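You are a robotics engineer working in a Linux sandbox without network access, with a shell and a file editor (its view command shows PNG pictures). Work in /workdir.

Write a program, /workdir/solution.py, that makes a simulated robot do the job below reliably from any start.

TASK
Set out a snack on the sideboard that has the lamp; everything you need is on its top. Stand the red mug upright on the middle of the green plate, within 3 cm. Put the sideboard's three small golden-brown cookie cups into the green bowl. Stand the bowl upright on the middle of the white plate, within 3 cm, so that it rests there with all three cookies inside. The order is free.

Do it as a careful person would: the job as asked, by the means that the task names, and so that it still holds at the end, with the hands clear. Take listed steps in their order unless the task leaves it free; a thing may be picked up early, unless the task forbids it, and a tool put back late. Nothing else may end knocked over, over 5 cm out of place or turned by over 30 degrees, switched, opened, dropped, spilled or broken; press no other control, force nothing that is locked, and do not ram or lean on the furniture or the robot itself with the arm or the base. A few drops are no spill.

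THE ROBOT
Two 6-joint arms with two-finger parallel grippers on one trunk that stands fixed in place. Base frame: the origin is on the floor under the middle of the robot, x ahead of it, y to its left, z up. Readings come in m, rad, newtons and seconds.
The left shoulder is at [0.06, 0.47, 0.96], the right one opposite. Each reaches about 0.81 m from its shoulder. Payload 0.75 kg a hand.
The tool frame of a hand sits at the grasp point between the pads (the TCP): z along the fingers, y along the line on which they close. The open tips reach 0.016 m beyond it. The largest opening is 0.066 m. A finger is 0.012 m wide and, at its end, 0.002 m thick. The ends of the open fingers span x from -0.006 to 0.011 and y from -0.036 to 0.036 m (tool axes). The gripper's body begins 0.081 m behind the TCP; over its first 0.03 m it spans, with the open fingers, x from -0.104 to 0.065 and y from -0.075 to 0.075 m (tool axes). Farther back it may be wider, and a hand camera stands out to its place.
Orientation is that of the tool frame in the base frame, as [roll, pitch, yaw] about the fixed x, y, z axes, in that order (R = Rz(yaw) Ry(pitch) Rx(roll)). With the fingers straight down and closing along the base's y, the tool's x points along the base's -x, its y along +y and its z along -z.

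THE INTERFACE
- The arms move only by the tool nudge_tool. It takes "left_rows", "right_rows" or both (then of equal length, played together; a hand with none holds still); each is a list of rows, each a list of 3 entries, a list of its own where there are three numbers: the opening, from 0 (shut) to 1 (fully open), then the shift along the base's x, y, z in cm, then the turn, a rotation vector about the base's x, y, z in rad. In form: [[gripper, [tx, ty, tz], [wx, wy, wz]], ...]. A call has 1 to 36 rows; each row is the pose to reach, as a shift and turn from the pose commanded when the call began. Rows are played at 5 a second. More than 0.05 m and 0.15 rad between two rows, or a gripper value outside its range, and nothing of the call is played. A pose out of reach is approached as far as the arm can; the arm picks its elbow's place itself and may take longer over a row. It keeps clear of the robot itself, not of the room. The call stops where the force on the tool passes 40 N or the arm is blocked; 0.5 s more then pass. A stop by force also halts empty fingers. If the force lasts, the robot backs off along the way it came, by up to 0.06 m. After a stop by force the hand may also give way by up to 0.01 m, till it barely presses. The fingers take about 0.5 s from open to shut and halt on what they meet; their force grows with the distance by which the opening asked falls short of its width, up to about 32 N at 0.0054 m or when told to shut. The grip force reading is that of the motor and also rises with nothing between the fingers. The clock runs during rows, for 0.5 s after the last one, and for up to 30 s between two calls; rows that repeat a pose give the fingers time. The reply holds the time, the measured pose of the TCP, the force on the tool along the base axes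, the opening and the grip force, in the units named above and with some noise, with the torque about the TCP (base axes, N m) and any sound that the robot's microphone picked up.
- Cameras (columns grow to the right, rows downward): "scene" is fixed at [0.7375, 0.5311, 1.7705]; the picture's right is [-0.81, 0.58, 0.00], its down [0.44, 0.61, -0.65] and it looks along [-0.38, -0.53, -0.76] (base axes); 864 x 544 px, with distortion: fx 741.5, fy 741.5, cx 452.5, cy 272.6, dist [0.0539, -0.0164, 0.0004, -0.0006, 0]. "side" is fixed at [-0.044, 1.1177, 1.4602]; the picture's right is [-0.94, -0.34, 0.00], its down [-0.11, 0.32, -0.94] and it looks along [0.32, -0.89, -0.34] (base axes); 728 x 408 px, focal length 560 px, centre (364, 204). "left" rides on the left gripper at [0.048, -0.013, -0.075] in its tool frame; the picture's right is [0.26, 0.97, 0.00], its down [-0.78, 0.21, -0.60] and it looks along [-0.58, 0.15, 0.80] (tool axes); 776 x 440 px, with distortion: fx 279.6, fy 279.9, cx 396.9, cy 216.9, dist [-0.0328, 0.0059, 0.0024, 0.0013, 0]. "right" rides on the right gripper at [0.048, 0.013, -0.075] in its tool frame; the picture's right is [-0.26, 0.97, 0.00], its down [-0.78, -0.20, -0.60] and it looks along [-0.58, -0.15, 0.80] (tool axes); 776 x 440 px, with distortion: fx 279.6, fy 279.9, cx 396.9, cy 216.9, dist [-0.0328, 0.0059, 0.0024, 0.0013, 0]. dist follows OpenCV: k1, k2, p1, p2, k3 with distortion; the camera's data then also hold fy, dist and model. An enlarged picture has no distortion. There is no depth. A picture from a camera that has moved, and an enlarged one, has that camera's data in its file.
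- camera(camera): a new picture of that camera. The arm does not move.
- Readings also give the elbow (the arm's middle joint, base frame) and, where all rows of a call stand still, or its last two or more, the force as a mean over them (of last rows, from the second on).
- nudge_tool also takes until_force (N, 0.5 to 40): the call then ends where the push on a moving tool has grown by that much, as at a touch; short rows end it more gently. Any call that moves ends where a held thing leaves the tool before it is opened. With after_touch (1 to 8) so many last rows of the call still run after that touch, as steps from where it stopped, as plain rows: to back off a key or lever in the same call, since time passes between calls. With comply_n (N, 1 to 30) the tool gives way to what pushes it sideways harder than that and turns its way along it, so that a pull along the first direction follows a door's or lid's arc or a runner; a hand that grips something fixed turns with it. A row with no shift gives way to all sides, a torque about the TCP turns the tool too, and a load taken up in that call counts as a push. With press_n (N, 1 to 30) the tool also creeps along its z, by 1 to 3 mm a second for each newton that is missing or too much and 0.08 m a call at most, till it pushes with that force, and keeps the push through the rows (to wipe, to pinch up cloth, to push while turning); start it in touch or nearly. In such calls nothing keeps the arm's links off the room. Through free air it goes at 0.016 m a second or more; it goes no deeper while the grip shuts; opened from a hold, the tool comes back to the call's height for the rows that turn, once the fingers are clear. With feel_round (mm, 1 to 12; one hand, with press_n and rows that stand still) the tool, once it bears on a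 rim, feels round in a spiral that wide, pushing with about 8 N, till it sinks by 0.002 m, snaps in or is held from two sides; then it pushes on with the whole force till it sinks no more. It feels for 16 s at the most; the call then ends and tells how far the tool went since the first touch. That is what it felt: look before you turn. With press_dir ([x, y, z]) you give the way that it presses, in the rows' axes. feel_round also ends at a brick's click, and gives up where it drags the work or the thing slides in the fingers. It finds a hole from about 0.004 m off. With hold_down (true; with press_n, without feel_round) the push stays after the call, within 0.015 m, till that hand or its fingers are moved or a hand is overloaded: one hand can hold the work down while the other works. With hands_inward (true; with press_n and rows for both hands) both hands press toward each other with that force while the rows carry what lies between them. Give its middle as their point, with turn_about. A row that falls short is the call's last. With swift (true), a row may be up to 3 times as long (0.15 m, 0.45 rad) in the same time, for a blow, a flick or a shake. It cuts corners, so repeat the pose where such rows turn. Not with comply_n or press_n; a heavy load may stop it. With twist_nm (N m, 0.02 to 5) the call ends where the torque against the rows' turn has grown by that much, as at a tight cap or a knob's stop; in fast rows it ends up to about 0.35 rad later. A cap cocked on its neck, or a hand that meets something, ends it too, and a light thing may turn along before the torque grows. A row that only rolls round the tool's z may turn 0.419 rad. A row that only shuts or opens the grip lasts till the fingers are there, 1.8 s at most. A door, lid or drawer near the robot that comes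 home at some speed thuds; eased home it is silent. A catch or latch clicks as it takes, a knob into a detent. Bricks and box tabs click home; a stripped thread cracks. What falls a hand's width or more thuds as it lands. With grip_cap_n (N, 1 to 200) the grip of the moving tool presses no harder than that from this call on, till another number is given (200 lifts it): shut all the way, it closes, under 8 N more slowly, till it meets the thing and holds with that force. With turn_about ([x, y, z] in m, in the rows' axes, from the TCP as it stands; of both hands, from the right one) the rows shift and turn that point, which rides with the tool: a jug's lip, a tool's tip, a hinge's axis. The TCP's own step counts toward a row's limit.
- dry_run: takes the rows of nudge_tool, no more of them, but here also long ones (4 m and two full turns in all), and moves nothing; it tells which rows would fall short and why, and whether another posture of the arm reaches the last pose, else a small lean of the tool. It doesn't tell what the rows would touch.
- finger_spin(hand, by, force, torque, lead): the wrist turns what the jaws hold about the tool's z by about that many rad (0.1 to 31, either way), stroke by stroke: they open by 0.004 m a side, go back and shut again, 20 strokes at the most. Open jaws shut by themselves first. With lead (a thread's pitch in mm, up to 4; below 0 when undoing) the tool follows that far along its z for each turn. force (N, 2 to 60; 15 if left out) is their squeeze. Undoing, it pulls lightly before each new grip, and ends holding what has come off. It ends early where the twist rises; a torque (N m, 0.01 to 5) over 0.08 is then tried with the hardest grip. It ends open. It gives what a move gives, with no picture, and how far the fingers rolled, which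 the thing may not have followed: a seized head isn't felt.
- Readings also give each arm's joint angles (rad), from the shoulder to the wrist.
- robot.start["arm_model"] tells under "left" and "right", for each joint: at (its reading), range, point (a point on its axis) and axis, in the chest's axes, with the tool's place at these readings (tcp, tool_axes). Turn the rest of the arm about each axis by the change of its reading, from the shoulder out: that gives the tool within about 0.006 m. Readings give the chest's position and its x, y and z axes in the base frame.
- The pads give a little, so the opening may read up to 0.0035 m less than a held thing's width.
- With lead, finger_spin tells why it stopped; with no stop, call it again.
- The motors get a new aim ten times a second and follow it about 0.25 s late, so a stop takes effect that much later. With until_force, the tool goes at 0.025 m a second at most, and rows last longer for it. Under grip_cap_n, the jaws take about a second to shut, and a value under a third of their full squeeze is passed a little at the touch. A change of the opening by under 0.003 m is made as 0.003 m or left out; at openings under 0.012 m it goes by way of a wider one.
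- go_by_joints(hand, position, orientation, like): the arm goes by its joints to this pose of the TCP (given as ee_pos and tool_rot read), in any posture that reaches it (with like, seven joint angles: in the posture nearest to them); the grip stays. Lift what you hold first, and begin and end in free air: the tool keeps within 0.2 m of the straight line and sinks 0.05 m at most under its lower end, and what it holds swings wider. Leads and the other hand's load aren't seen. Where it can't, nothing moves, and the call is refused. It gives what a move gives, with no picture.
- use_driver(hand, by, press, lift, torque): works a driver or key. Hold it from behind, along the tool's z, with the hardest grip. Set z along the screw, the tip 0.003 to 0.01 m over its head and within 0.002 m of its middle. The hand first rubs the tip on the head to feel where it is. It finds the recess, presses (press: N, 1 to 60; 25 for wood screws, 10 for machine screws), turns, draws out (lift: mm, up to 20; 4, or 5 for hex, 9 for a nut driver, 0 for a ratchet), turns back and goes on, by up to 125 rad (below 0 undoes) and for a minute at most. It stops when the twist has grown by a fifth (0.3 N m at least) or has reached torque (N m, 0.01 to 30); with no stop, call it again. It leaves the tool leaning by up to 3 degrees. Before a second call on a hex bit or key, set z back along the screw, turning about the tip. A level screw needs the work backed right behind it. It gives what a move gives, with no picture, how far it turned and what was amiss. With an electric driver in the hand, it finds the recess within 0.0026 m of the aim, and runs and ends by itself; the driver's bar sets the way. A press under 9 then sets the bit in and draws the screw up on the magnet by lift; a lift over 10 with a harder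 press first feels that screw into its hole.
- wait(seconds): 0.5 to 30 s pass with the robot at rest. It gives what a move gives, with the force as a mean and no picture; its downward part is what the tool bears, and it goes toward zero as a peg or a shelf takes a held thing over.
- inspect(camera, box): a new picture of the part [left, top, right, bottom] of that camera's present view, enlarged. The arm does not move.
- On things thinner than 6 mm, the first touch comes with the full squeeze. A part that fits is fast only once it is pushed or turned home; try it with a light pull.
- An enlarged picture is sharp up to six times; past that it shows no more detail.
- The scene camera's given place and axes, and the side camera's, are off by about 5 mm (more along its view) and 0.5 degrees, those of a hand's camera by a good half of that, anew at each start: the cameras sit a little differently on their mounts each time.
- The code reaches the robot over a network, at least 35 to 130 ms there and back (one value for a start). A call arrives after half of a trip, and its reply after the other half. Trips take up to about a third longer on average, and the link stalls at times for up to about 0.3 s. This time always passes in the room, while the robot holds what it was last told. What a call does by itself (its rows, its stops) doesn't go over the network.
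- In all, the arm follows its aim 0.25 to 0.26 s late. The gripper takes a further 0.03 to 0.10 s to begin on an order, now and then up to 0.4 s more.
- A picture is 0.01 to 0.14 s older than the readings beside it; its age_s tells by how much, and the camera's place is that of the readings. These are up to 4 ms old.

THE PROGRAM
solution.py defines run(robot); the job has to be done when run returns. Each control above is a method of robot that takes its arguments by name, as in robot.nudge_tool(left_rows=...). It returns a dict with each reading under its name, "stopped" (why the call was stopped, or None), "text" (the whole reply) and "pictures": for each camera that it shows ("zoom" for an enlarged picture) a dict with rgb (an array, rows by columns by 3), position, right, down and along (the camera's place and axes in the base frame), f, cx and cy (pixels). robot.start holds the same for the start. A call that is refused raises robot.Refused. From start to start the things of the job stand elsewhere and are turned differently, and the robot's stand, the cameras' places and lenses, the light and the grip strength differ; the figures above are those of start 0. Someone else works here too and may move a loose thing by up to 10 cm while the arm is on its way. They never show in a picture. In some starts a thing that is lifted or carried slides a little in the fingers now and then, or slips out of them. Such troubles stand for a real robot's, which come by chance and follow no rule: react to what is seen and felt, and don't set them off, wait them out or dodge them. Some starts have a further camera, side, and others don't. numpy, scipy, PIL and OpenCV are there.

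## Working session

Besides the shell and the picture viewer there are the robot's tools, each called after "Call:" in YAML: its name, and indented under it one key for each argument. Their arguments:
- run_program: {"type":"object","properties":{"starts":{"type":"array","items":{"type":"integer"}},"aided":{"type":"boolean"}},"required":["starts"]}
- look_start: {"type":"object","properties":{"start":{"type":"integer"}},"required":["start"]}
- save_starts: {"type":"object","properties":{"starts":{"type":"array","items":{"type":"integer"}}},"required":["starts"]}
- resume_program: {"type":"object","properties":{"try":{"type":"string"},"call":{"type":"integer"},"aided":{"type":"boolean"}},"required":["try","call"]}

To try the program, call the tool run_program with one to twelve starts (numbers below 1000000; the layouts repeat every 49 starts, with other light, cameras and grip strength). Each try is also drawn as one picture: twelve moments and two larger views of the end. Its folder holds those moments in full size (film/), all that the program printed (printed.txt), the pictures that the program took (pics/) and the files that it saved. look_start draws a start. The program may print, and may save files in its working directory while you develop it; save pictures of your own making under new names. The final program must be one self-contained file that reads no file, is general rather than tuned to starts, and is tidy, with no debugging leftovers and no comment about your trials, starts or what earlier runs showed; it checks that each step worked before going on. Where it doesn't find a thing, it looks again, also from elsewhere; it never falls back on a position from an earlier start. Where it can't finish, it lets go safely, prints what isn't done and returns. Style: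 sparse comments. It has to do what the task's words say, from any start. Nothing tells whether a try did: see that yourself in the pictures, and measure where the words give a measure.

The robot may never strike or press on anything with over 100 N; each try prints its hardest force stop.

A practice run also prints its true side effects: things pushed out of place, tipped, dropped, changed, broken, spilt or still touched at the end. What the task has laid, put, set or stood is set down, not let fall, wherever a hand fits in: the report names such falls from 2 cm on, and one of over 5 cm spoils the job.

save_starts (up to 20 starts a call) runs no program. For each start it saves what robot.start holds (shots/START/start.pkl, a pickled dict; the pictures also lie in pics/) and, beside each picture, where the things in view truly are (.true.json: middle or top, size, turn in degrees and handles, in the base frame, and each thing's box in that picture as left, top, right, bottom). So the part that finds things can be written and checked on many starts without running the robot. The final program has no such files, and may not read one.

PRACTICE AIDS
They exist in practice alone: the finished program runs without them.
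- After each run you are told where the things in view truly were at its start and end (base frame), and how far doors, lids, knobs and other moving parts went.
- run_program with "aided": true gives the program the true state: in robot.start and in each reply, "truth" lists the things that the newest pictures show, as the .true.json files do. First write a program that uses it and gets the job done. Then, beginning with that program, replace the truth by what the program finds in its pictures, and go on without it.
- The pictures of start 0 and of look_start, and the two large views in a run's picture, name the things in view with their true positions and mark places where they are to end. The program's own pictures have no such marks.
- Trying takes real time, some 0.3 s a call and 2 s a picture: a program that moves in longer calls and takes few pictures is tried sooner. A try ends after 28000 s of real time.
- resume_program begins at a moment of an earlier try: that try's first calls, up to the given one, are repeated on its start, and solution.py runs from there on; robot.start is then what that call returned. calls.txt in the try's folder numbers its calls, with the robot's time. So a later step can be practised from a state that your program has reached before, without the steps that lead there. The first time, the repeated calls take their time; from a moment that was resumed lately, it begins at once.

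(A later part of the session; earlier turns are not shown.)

View /workdir/dev/t.png

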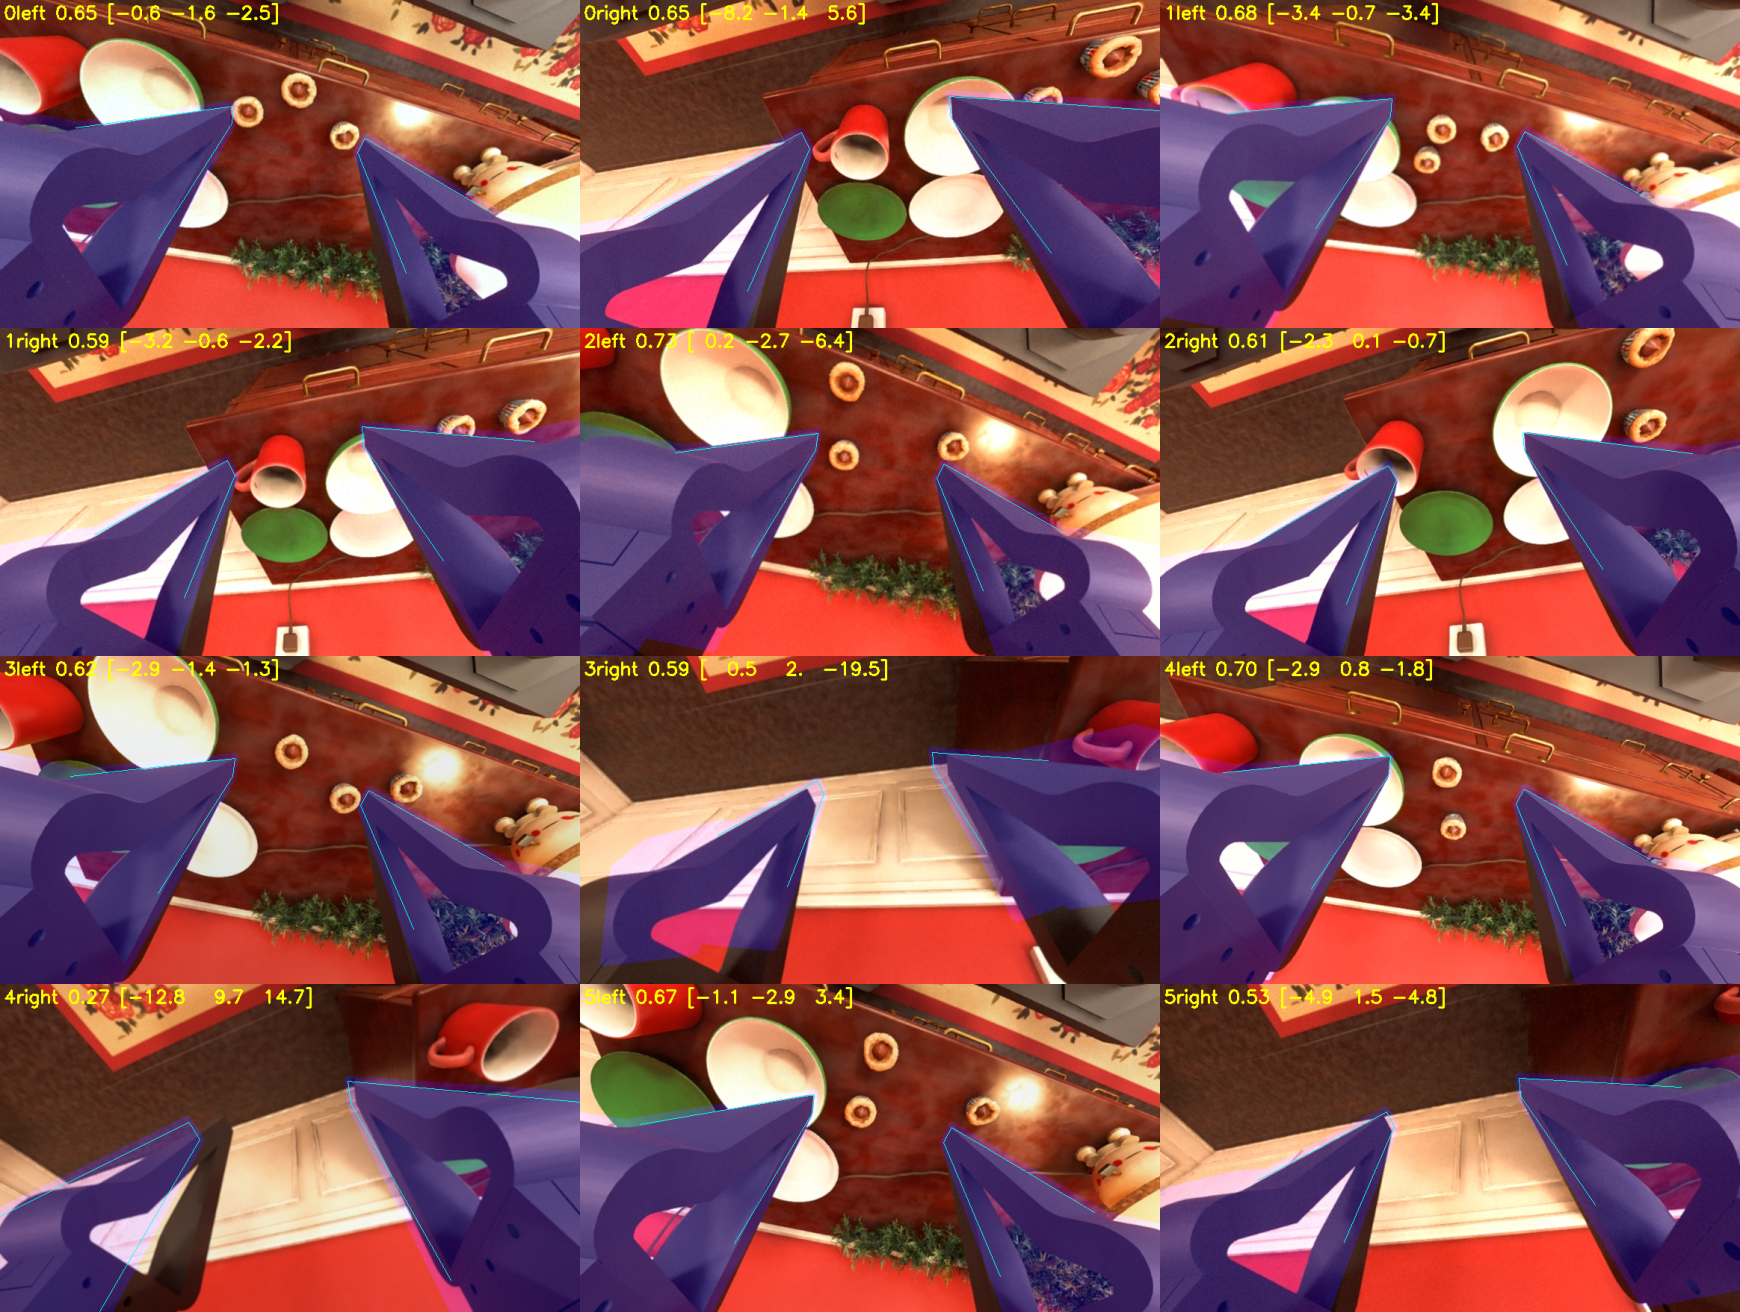

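```bash
cd /workdir; ls; ls dev src runs; wc -l src/*.py dev/*.py; cat src/a_head.py src/b_see.py
```

```text
dev
pics
runs
shots
solution.py
src
start0
dev:
an1.py
an2.py
data.py
kin.py
lib.py
ov.py
s0.png
s1.png
sheet.py
t.png
t2.png
t_mug.py
t_scene.py
tile.py

runs:
003_start0
004_start0
005_start0
006_start3
006_start5
006_start9

src:
a_head.py
b_see.py
   67 src/a_head.py
  223 src/b_see.py
   23 dev/an1.py
   30 dev/an2.py
   21 dev/data.py
   22 dev/kin.py
   16 dev/lib.py
   23 dev/ov.py
   15 dev/sheet.py
   24 dev/t_mug.py
   13 dev/t_scene.py
    9 dev/tile.py
  486 total
"""Sets out the snack: cookie cups into the bowl, the bowl onto the white plate, the mug onto the green one."""
import cv2
import numpy as np
from scipy.optimize import least_squares
from scipy.spatial.transform import Rotation

UP = np.array([0.0, 0.0, 1.0])
TOP = 0.9  # height of the sideboard
AREA = np.array([[0.24, -0.42], [0.80, 0.58]])  # the part of the top that is searched
PLATE_FLOOR = 0.006
COOKIE_RADIUS = 0.023

# kind: radius of the edge that is seen, its height, the picture feature that falls across it, outer radius
RIMS = {
    "green": (0.0985, 0.019, "green", 0.100),
    "white": (0.0985, 0.020, "pale", 0.100),
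    "bowl": (0.0725, 0.068, "pale", 0.075),
    "mug": (0.0358, 0.094, "grey", 0.039),
    "cookie": (0.0228, 0.032, "light", 0.024),
}
EDGE_STEP = {"green": 0.25, "pale": 0.55, "light": 0.45, "finger": 0.5, "grey": 0.25, "red": 0.4}

# A finger in tool axes, y counted outward from its pad: the outline near its tip, and its two bulky parts.
FINGER_OUTLINE = np.array([[0.0148, 0.0241, -0.0355], [0.0051, 0, 0.0155], [-0.0041, 0, 0.0155], [-0.0090, 0.004, -0.045]])
FINGER_PARTS = (
    np.array([[0.006, 0, 0.016], [-0.005, 0, 0.016], [0.016, 0.025, -0.037], [0.018, 0.003, -0.04],
              [-0.012, 0.003, -0.066], [0.0, 0.028, -0.066]]),
    np.array([[0.016, 0.025, -0.037], [0.018, 0.003, -0.04], [0.027, 0.003, -0.05], [0.027, 0.029, -0.05],
              [0.027, 0.003, -0.06], [0.027, 0.029, -0.06], [0.012, 0.003, -0.076], [0.012, 0.03, -0.076]]),
)


def unit(v):
    return v / np.maximum(np.linalg.norm(v, axis=-1, keepdims=True), 1e-9)


def heading(angle):
    angle = np.asarray(angle, float)
    return np.stack([np.cos(angle), np.sin(angle), 0 * angle], -1)


def bearing(v):
    return np.arctan2(v[1], v[0])


def wrap(angle):
    return (angle + np.pi) % (2 * np.pi) - np.pi


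def turn(rotvec):
    return Rotation.from_rotvec(rotvec).as_matrix()


def apart(a, b):
    return np.linalg.norm((np.asarray(a) - np.asarray(b))[..., :2], axis=-1)


def at_height(p, z):
    return np.array([p[0], p[1], z])


def spokes(n):
    return heading(np.arange(n) * 2 * np.pi / n)


def on_finger(points, side, gap):
    return (points + [0, gap / 2, 0]) * [1, side, 1]


# ---------------------------------------------------------------- seeing

class View:
    """One picture with its camera; what the robot's own body hides reads as NaN."""

    def __init__(self, picture, shift=0.0):
        self.origin = np.asarray(picture["position"], float) + shift
        self.axes = np.array([picture["right"], picture["down"], picture["along"]], float)
        self.focal = np.array([picture["f"], picture.get("fy", picture["f"])])
        self.centre = np.array([picture["cx"], picture["cy"]])
        self.dist = picture.get("dist")
        self.rgb = cv2.GaussianBlur(np.asarray(picture["rgb"], np.float32), (0, 0), 0.7)
        self.hidden = np.zeros(self.rgb.shape[:2], np.uint8)
        self.maps = {}

    def project(self, points):
        q = (points - self.origin) @ self.axes.T
        xy = q[..., :2] / np.maximum(q[..., 2:], 1e-3)
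        if self.dist is not None:
            k1, k2, p1, p2, k3 = self.dist
            x, y = np.clip(xy[..., 0], -2, 2), np.clip(xy[..., 1], -2, 2)
            r2 = np.minimum(x * x + y * y, 4.0)
            xy = xy * (1 + r2 * (k1 + r2 * (k2 + r2 * k3)))[..., None] + np.stack(
                [2 * p1 * x * y + p2 * (r2 + 2 * x * x), p1 * (r2 + 2 * y * y) + 2 * p2 * x * y], -1)
        return np.clip(xy * self.focal + self.centre, -9000, 9000)

    def pixels(self, length, point):
        return length * self.focal[0] / max((point - self.origin) @ self.axes[2], 0.03)

    def hide_hull(self, points):
        hull = cv2.convexHull(self.project(points).astype(np.int32))
        cv2.fillConvexPoly(self.hidden, hull, 1)
        cv2.polylines(self.hidden, [hull], True, 1, 7)
        self.maps.clear()

    def hide_balls(self, centres, radius):
        for centre in centres:
            if (centre - self.origin) @ self.axes[2] > 0.1:
                u, v = self.project(centre).astype(int)
                cv2.circle(self.hidden, (int(u), int(v)), int(self.pixels(radius, centre)), 1, -1)
        self.maps.clear()

    def feature(self, name):
        if name not in self.maps:
            r, g, b = cv2.split(self.rgb)
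            grey = (g + 6) / (r + 12)
            if name == "pale":
                value = np.log(b + 25)
            elif name == "light":
                value = np.log(g + 25)
            elif name == "green":
                value = (g - r) / (g + r + 12)
            elif name == "red":
                value = np.log(np.maximum(r - 1.5 * g, 0) + 25)
            elif name == "gold":
                value = np.clip((g - b) / (g + 25) / 0.3, 0, 1) * ramp(grey, 0.4, 0.5) * ramp(grey, 1.15, 1.0)
            elif name == "grey":
                value = np.minimum(grey, 0.8)
            else:
                value = ramp(grey, 0.4, 0.58) * ramp(grey, 1.2, 1.05) * ramp(g, 140, 100)
            self.maps[name] = np.where(self.hidden, np.nan, value).astype(np.float32)
        return self.maps[name]

    def read_pixels(self, name, uv):
        flat = uv.reshape(-1, 2).astype(np.float32)
        padded = np.concatenate([flat, np.zeros((-len(flat) % 1024, 2), np.float32)]).reshape(-1, 1024, 2)
        values = cv2.remap(self.feature(name), padded, None, cv2.INTER_LINEAR, borderValue=np.nan)
        return values.ravel()[:len(flat)].reshape(uv.shape[:-1])

    def read(self, name, points):
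        return self.read_pixels(name, self.project(points))

    def contrast(self, name, inner, outer, least_seen=0.5):
        """Share of the point pairs (last axis) across which the feature falls."""
        fall = np.clip((self.read(name, inner) - self.read(name, outer)) / EDGE_STEP[name], -0.5, 1)
        return mean_seen(fall, least_seen)


def ramp(value, zero, one):
    return np.clip((value - zero) / (one - zero), 0, 1)


def mean_seen(values, least_seen=0.01):
    seen = np.isfinite(values).sum(-1)
    return np.nansum(values, -1) / np.maximum(seen, least_seen * values.shape[-1])


def grid(low, high, step, z):
    x, y = np.meshgrid(np.arange(low[0], high[0], step), np.arange(low[1], high[1], step), indexing="ij")
    return np.stack([x, y, np.full_like(x, z)], -1)


def peaks(score, cells, least, most=8, spacing=0.025):
    smooth = cv2.GaussianBlur(score.astype(np.float32), (0, 0), 0.8)
    for _ in range(most):
        i = np.unravel_index(np.argmax(smooth), smooth.shape)
        if score[i] < least or smooth[i] < 0:
            return
        yield float(score[i]), cells[i]
        smooth[apart(cells, cells[i]) < spacing] = -1


def fit_edges(view, name, model, start, spread, reach):
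    """Fits model(x) -> (edge points, tangents, points inside) to edges; gives x and the share of edge confirmed."""
    x = np.array(start, float)
    for width in (reach, max(reach / 2, 3), max(reach / 4, 3), 3):
        points, tangents, inside = model(x)
        uv = view.project(points)
        normal = unit(view.project(points + 0.001 * tangents) - uv)[:, ::-1] * [1, -1]
        normal *= np.sign(np.sum(normal * (uv - view.project(inside)), 1))[:, None]
        steps = np.arange(-width - 2, width + 2.01, 0.5)
        profile = view.read_pixels(name, uv[:, None] + steps[:, None] * normal[:, None])
        fall = (profile[:, :-8] - profile[:, 8:]) / EDGE_STEP[name]
        offsets = steps[4:-4]
        seen = np.isfinite(fall[:, len(offsets) // 2])
        fall = np.nan_to_num(fall)
        best = np.argmax(fall * (1 - 0.4 * (offsets / width) ** 2), 1)
        good = fall[np.arange(len(best)), best] > 0.4
        if good.sum() < 8:
            return x, 0.0
        edge = (uv + offsets[best][:, None] * normal)[good]

        def misfit(y):
            return np.sum((view.project(model(y)[0][good]) - edge) * normal[good], 1)

        def residuals(y):
            error = misfit(y)
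            soft = max(1.0, width / 4)
            return np.r_[0.4 * np.sign(error) * np.sqrt(np.log1p((error / soft) ** 2)), (y - start) / spread]

        x = least_squares(residuals, x, x_scale=spread, max_nfev=25).x
    return x, float(np.sum(np.abs(misfit(x)) < 2.0) / max(seen.sum(), 0.35 * len(seen)))


class Thing:
    """A round thing by its rim: middle, axis and how surely it was seen."""

    def __init__(self, kind, rim, axis=UP, trust=1.0):
        self.kind, self.rim, self.axis, self.trust = kind, np.array(rim, float), np.array(axis, float), trust
        self.radius = RIMS[kind][3]

    @property
    def foot(self):
        return self.rim - RIMS[self.kind][1] * self.axis

    @property
    def tilt(self):
        return np.arccos(np.clip(self.axis[2], -1, 1))

    def shifted(self, shift):
        return Thing(self.kind, self.rim + shift, self.axis, self.trust)


def fit_rim(view, guess, reach=0.008, lift=0.0005, tilt=0.003):
    """Refines a thing on its rim; lift and tilt tell how far its height and axis may be off."""
    radius, _, name, _ = RIMS[guess.kind]
    out = spokes(48 if guess.kind == "cookie" else 96)
    along = np.cross(UP, out)

    def model(x):
        frame = turn([x[3], x[4], 0]).T
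        return x[:3] + radius * out @ frame, along @ frame, x[:3]

    start = np.r_[guess.rim, unit(np.cross(UP, guess.axis))[:2] * guess.tilt]
    spread = np.array([0.05, 0.05, lift, tilt, tilt])
    x, trust = fit_edges(view, name, model, start, spread, np.clip(view.pixels(reach, guess.rim), 4, 40))
    return Thing(guess.kind, x[:3], turn([x[3], x[4], 0]) @ UP, trust)


def looks_like(view, thing):
    """Whether the colours round a rim are those of its kind."""
    out = spokes(24)
    inside = thing.rim + 0.88 * RIMS[thing.kind][0] * out
    tint = mean_seen(view.read("green", inside))
    if thing.kind == "green":
        return tint > -0.02 and np.nanmedian(np.abs(np.diff(view.read("light", inside)), dtype=float).tolist() + [0]) < 0.15
    if thing.kind == "cookie":
        return -0.42 < tint < 0.05
    return -0.3 < tint < 0.08


def find_rims(view, kind, box=AREA, floor=TOP, least=0.3):
    """Upright things of one kind within a box, the clearest first."""
    radius, height, name, _ = RIMS[kind]
    cells = grid(box[0], box[1], 0.003 if kind == "cookie" else 0.004, floor + height)
    out = spokes(20 if kind == "cookie" else 32)
    rings = cells[..., None, :]
    score = view.contrast(name, rings + (radius - 0.004) * out, rings + (radius + 0.004) * out)
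    if kind == "mug":
        toward = heading(bearing(view.origin - cells.mean((0, 1))) + np.linspace(-1, 1, 7))
        wall = np.concatenate([0.039 * toward - depth * UP for depth in (0.008, 0.025)])
        score = view.contrast(name, rings + 0.031 * out, rings + 0.0385 * out)
        score *= mean_seen(ramp(view.read("green", rings + wall), -0.25, -0.45), 0.5)
        score *= mean_seen(ramp(view.read("grey", rings + 0.02 * out[::3]), 0.35, 0.5), 0.5)
    if kind == "cookie":
        hollow = view.contrast(name, rings + 0.018 * out, rings + 0.006 * out)
        score = np.minimum(0.6 * score + 0.4 * hollow, 2 * np.minimum(score, hollow))
    things = [Thing(kind, cell, UP, value) for value, cell in peaks(score, cells, least)]
    return [thing for thing in things if looks_like(view, thing)]


def mount_error(view, position, frame, gap):
    """Where a hand's camera truly sits against its reading (tool axes), from the fingers' outlines."""
    points, tangents, inside = [], [], []
    for side in (-1, 1):
        corners = on_finger(FINGER_OUTLINE, side, gap)
        for a, b, shares in ((1, 0, np.linspace(0.06, 0.8, 14)), (1, 2, np.linspace(0.25, 0.75, 5)),
                             (2, 3, np.linspace(0.06, 0.9, 14))):
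            points.append(corners[a] + shares[:, None] * (corners[b] - corners[a]))
            tangents.append(np.tile(unit(corners[b] - corners[a]), (len(shares), 1)))
            inside.append(np.tile(corners.mean(0), (len(shares), 1)))
    points, tangents, inside = (np.concatenate(part) @ frame.T for part in (points, tangents, inside))
    points, inside = points + position, inside + position
    across = unit(np.cross(tangents, points - view.origin))
    across *= np.sign(np.sum(across * (inside - points), 1))[:, None]
    span = np.arange(-0.014, 0.0141, 0.0014)
    shifts = np.stack(np.meshgrid(span, span, span), -1).reshape(-1, 1, 3) @ frame.T
    score = view.contrast("finger", points - shifts + 0.0012 * across, points - shifts - 0.0012 * across)
    shift, trust = fit_edges(view, "finger", lambda x: (points - x, tangents, inside - x),
                             shifts[np.argmax(score), 0], np.full(3, 0.01), 5)
    return frame.T @ shift, trust
```

```bash
cd /workdir; cat dev/lib.py dev/kin.py dev/data.py dev/t_scene.py dev/t_mug.py dev/tile.py
```

```text
import sys,glob,warnings
warnings.simplefilter('ignore')
src=''.join(open(f).read() for f in sorted(glob.glob('/workdir/src/*.py')))
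exec(compile(src,'sol','exec'),globals())
from data import load,truth_of
np.set_printoptions(precision=1,suppress=True,linewidth=220)
def pose(r,h): return np.array(r[h+'_ee_pos']), Rotation.from_euler('xyz',r[h+'_tool_rot']).as_matrix()
def draw(im,view,t,col=(255,255,0)):
    out=spokes(60)@turn(unit(np.cross(UP,t.axis))*t.tilt).T
    uv=view.project(t.rim+RIMS[t.kind][0]*out)
    cv2.polylines(im,[(uv*16).astype(np.int32)],True,col,1,cv2.LINE_AA,4)
def tile(ims,cols,out='/workdir/dev/t.png',w=580):
    ims=[cv2.resize(i,(w,int(w*i.shape[0]/i.shape[1])),interpolation=cv2.INTER_AREA) for i in ims]
    H=max(i.shape[0] for i in ims); ims=[np.pad(i,((0,H-i.shape[0]),(0,0),(0,0))) for i in ims]
    while len(ims)%cols: ims.append(ims[0]*0)
    cv2.imwrite(out,np.vstack([np.hstack(ims[i:i+cols]) for i in range(0,len(ims),cols)]))
import numpy as np
from scipy.spatial.transform import Rotation as Rot
L1,L2,L3=0.3059,0.300,0.1997
SH={'left':np.array([0.06,0.47,0.96]),'right':np.array([0.06,-0.47,0.96])}
def Rx(a): return Rot.from_euler('x',a).as_matrix()
def Ry(a): return Rot.from_euler('y',a).as_matrix()
def Rz(a): return Rot.from_euler('z',a).as_matrix()
M=Ry(np.pi/2)   # tool z along link x
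def ik(h,p,R):
    w=p-L3*R[:,2]-SH[h]; yaw=np.arctan2(w[1],w[0]); d=min(np.linalg.norm(w),L1+L2-1e-4)
    el=np.arctan2(w[2],np.hypot(w[0],w[1]))
    a=np.arccos((L1*L1+d*d-L2*L2)/(2*L1*d)); b=np.pi-np.arccos((L1*L1+L2*L2-d*d)/(2*L1*L2))
    sh=-(el+a)
    W=(Rz(yaw)@Ry(sh+b)).T@R@M.T
    return np.r_[yaw,sh,b,Rot.from_matrix(W).as_euler('XYX')]
def fk(h,q):
    A=Rz(q[0]); B=A@Ry(q[1]); C=B@Ry(q[2]); D=C@Rx(q[3]); E=D@Ry(q[4]); F=E@Rx(q[5])
    e=SH[h]+L1*B[:,0]; w=e+L2*C[:,0]; p=w+L3*F[:,0]
    ax=np.array([[0,0,1.],A[:,1],A[:,1],C[:,0],D[:,1],E[:,0]]); pt=np.array([SH[h],SH[h],e,w,w,w])
    J=np.hstack([np.cross(ax,p-pt),ax])
    return p,F@M,J
def pose(r,h): return np.array(r[h+'_ee_pos']), Rot.from_euler('xyz',r[h+'_tool_rot']).as_matrix()
import pickle,json,numpy as np
def truth_of(T):
    o={'cookies':[]}
    pl=[]
    for t in T:
        c=np.array(t['centre'],float)
        if t['name']=='cookie cup': o['cookies'].append(c)
        elif t['name']=='cereal bowl': o['bowl']=c
        elif t['name']=='mug':
            a=np.radians(t['yaw']); 
            hd=np.array(t['handles'][0])-c; hd[2]=0; hd/=np.linalg.norm(hd)
            o['mug']=c-0.019*hd; o['handle']=hd
        elif t['name']=='side plate': pl.append(c)
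    pl.sort(key=lambda c:c[1])
    if len(pl)==2: o['green'],o['white']=pl
    return o
def load(i):
    s=pickle.load(open(f'/workdir/shots/{i}/start.pkl','rb')); th={}
    for c in s['pictures']:
        for t in json.load(open(f'/workdir/shots/{i}/pics/000_{c}.true.json'))['things']: th[(t['name'],tuple(t['centre']))]=t
    return s,truth_of(th.values())
from lib import *
import time
for i in range(40):
    s,T=load(i); v=View(s['pictures']['scene']); t0=time.time(); o=f'{i:2d}'
    for k in ('green','white','bowl','mug'):
        F=find_rims(v,k,least=0.2)
        if not F: o+=f' | {k} NONE'; continue
        f=fit_rim(v,F[0]); 
        o+=f' | {k[0]} {F[0].trust:.2f}/{F[1].trust if len(F)>1 else 0:.2f} {f.trust:.2f} {(f.rim-T[k])[0]*1000:3.0f} {(f.rim-T[k])[1]*1000:3.0f} {(f.foot[2]-TOP)*1000:2.0f}'
    F=find_rims(v,'cookie',least=0.2)
    o+=' | c '+' '.join(f'{f.trust:.2f}({min(apart(f.rim,c) for c in T["cookies"])*1000:.0f})' for f in F[:4])
    print(o)
print(time.time()-t0)
from lib import *
o=[]
for i in range(40):
    s,T=load(i); v=View(s['pictures']['scene'])
    F=find_rims(v,'mug',least=0.15)
    if not F: o.append(f'{i} NONE'); continue
    f=fit_rim(v,F[0]); b=fit_rim(v,find_rims(v,'bowl')[0]); e=(f.rim-T['mug'])-(b.rim-T['bowl'])
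    o.append(f'{i}: {F[0].trust:.2f}/{F[1].trust if len(F)>1 else 0:.2f} {f.trust:.2f} {e[0]*1000:3.0f} {e[1]*1000:3.0f}')
for i in range(0,40,5): print(' | '.join(o[i:i+5]))
ims=[];E=[]
for i in range(40):
    s,T=load(i)
    for h in ('left','right'):
        v=View(s['pictures'][h]); p,R=pose(s,h); gap=s[h+'_finger_gap']
        e,tr=mount_error(v,p,R,gap); E.append(np.r_[e*1000,tr*100])
        if tr<0.9 or i in (13,14):
            im=s['pictures'][h]['rgb'][:,:,::-1].copy(); v=View(s['pictures'][h],R@e)
            for side in (-1,1):
                cv2.polylines(im,[v.project(p+on_finger(FINGER_OUTLINE,side,gap)@R.T).astype(np.int32)],False,(255,255,0),1)
                for part in FINGER_PARTS: v.hide_hull(p+on_finger(part,side,gap)@R.T)
            im[v.hidden>0,0]=np.minimum(im[v.hidden>0,0],180)+70
            cv2.putText(im,f'{i}{h} {tr:.2f} {e*1000}',(5,25),0,0.8,(0,255,255),2); ims.append(im)
E=np.array(E); print(E.mean(0),E.std(0),np.sort(E[:,3])[:30]); print(E[0::2].mean(0),E[1::2].mean(0))
tile(ims[:12],3)
import sys,cv2,numpy as np
out=sys.argv[1]; cols=int(sys.argv[2]); sc=float(sys.argv[3])
ims=[]
for f in sys.argv[4:]:
    im=cv2.imread(f); im=cv2.resize(im,(int(776*sc),int(776*sc*im.shape[0]/im.shape[1])),interpolation=cv2.INTER_AREA)
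    c=np.zeros((int(490*sc),int(776*sc),3),np.uint8); h=min(c.shape[0],im.shape[0]); c[:h]=im[:h]
    cv2.putText(c,f.split('/')[-1][:-4],(5,16),0,0.5,(0,255,255),1); ims.append(c)
while len(ims)%cols: ims.append(ims[0]*0)
cv2.imwrite(out,np.vstack([np.hstack(ims[i:i+cols]) for i in range(0,len(ims),cols)]))
```

```bash
cd /workdir; ls runs/005_start0 runs/005_start0/pics | head -80; cat runs/005_start0/calls.txt | head -100; ls runs/005_start0/film
```

```text
runs/005_start0:
calls.txt
film
film.png
log.pkl
pics
printed.txt
solution.py

runs/005_start0/pics:
000_left.json
000_left.png
000_right.json
000_right.png
000_scene.json
000_scene.png
000_side.json
000_side.png
002_zoom.json
002_zoom.png
003_zoom.json
003_zoom.png
006_left.json
006_left.png
009_left.json
009_left.png
011_left.json
011_left.png
014_left.json
014_left.png
015_zoom.json
015_zoom.png
016_zoom.json
016_zoom.png
018_left.json
018_left.png
019_scene.json
019_scene.png
022_left.json
022_left.png
026_left.json
026_left.png
027_scene.json
027_scene.png
029_left.json
029_left.png
031_left.json
031_left.png
032_scene.json
032_scene.png
034_left.json
034_left.png
037_left.json
037_left.png
040_left.json
040_left.png
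042_left.json
042_left.png
044_left.json
044_left.png
045_scene.json
045_scene.png
048_left.json
048_left.png
052_left.json
052_left.png
053_scene.json
053_scene.png
055_left.json
055_left.png
057_left.json
057_left.png
058_scene.json
058_scene.png
060_left.json
060_left.png
064_left.json
064_left.png
066_left.json
066_left.png
1 3.9 s nudge_tool
2 4.0 s inspect
3 4.1 s inspect
4 6.3 s nudge_tool
5 6.4 s camera
6 7.4 s nudge_tool
7 8.4 s nudge_tool
8 8.5 s camera
9 9.7 s nudge_tool
10 9.8 s camera
11 12.8 s nudge_tool
12 12.8 s camera
13 13.0 s inspect
14 13.1 s inspect
15 14.7 s nudge_tool
16 14.7 s camera
17 14.8 s camera
18 18.4 s nudge_tool
19 19.6 s nudge_tool
20 19.6 s camera
21 20.9 s nudge_tool
22 21.9 s nudge_tool
23 21.9 s camera
24 22.0 s camera
25 23.4 s nudge_tool
26 23.5 s camera
27 24.9 s nudge_tool
28 25.0 s camera
29 25.1 s camera
30 27.8 s nudge_tool
31 27.9 s camera
32 28.9 s nudge_tool
33 29.9 s nudge_tool
34 29.9 s camera
35 31.4 s nudge_tool
36 31.4 s camera
37 34.5 s nudge_tool
38 34.5 s camera
39 36.1 s nudge_tool
40 36.2 s camera
41 36.3 s camera
42 39.8 s nudge_tool
43 40.8 s nudge_tool
44 40.8 s camera
45 42.3 s nudge_tool
46 43.2 s nudge_tool
47 43.3 s camera
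48 43.4 s camera
49 45.3 s nudge_tool
50 45.3 s camera
51 46.5 s nudge_tool
52 46.6 s camera
53 46.7 s camera
54 50.0 s nudge_tool
55 50.0 s camera
56 51.1 s nudge_tool
57 52.1 s nudge_tool
58 52.2 s camera
59 53.6 s nudge_tool
60 53.7 s camera
61 56.7 s nudge_tool
62 56.8 s camera
63 58.2 s nudge_tool
64 58.3 s camera
65 58.4 s camera
66 61.0 s nudge_tool
67 62.0 s nudge_tool
68 62.1 s camera
69 63.5 s nudge_tool
70 64.5 s nudge_tool
71 64.6 s camera
72 64.8 s camera
73 66.4 s nudge_tool
74 66.5 s camera
75 67.7 s nudge_tool
76 67.8 s camera
77 67.9 s camera
78 69.9 s nudge_tool
79 70.9 s nudge_tool
80 71.0 s camera
81 72.0 s nudge_tool
82 72.1 s camera
83 73.9 s nudge_tool
84 74.0 s camera
85 75.6 s nudge_tool
86 75.7 s camera
87 75.8 s camera
88 77.6 s nudge_tool
89 77.7 s camera
90 77.8 s camera
91 77.9 s inspect
92 81.3 s nudge_tool
93 82.3 s nudge_tool
94 82.4 s camera
95 82.5 s camera
96 83.8 s nudge_tool
97 83.8 s camera
98 85.2 s nudge_tool
99 85.3 s camera
100 86.8 s nudge_tool
00_0s.png
01_15s.png
02_25s.png
03_43s.png
04_58s.png
05_65s.png
06_76s.png
07_84s.png
08_94s.png
09_111s.png
10_120s.png
11_132s.png
```

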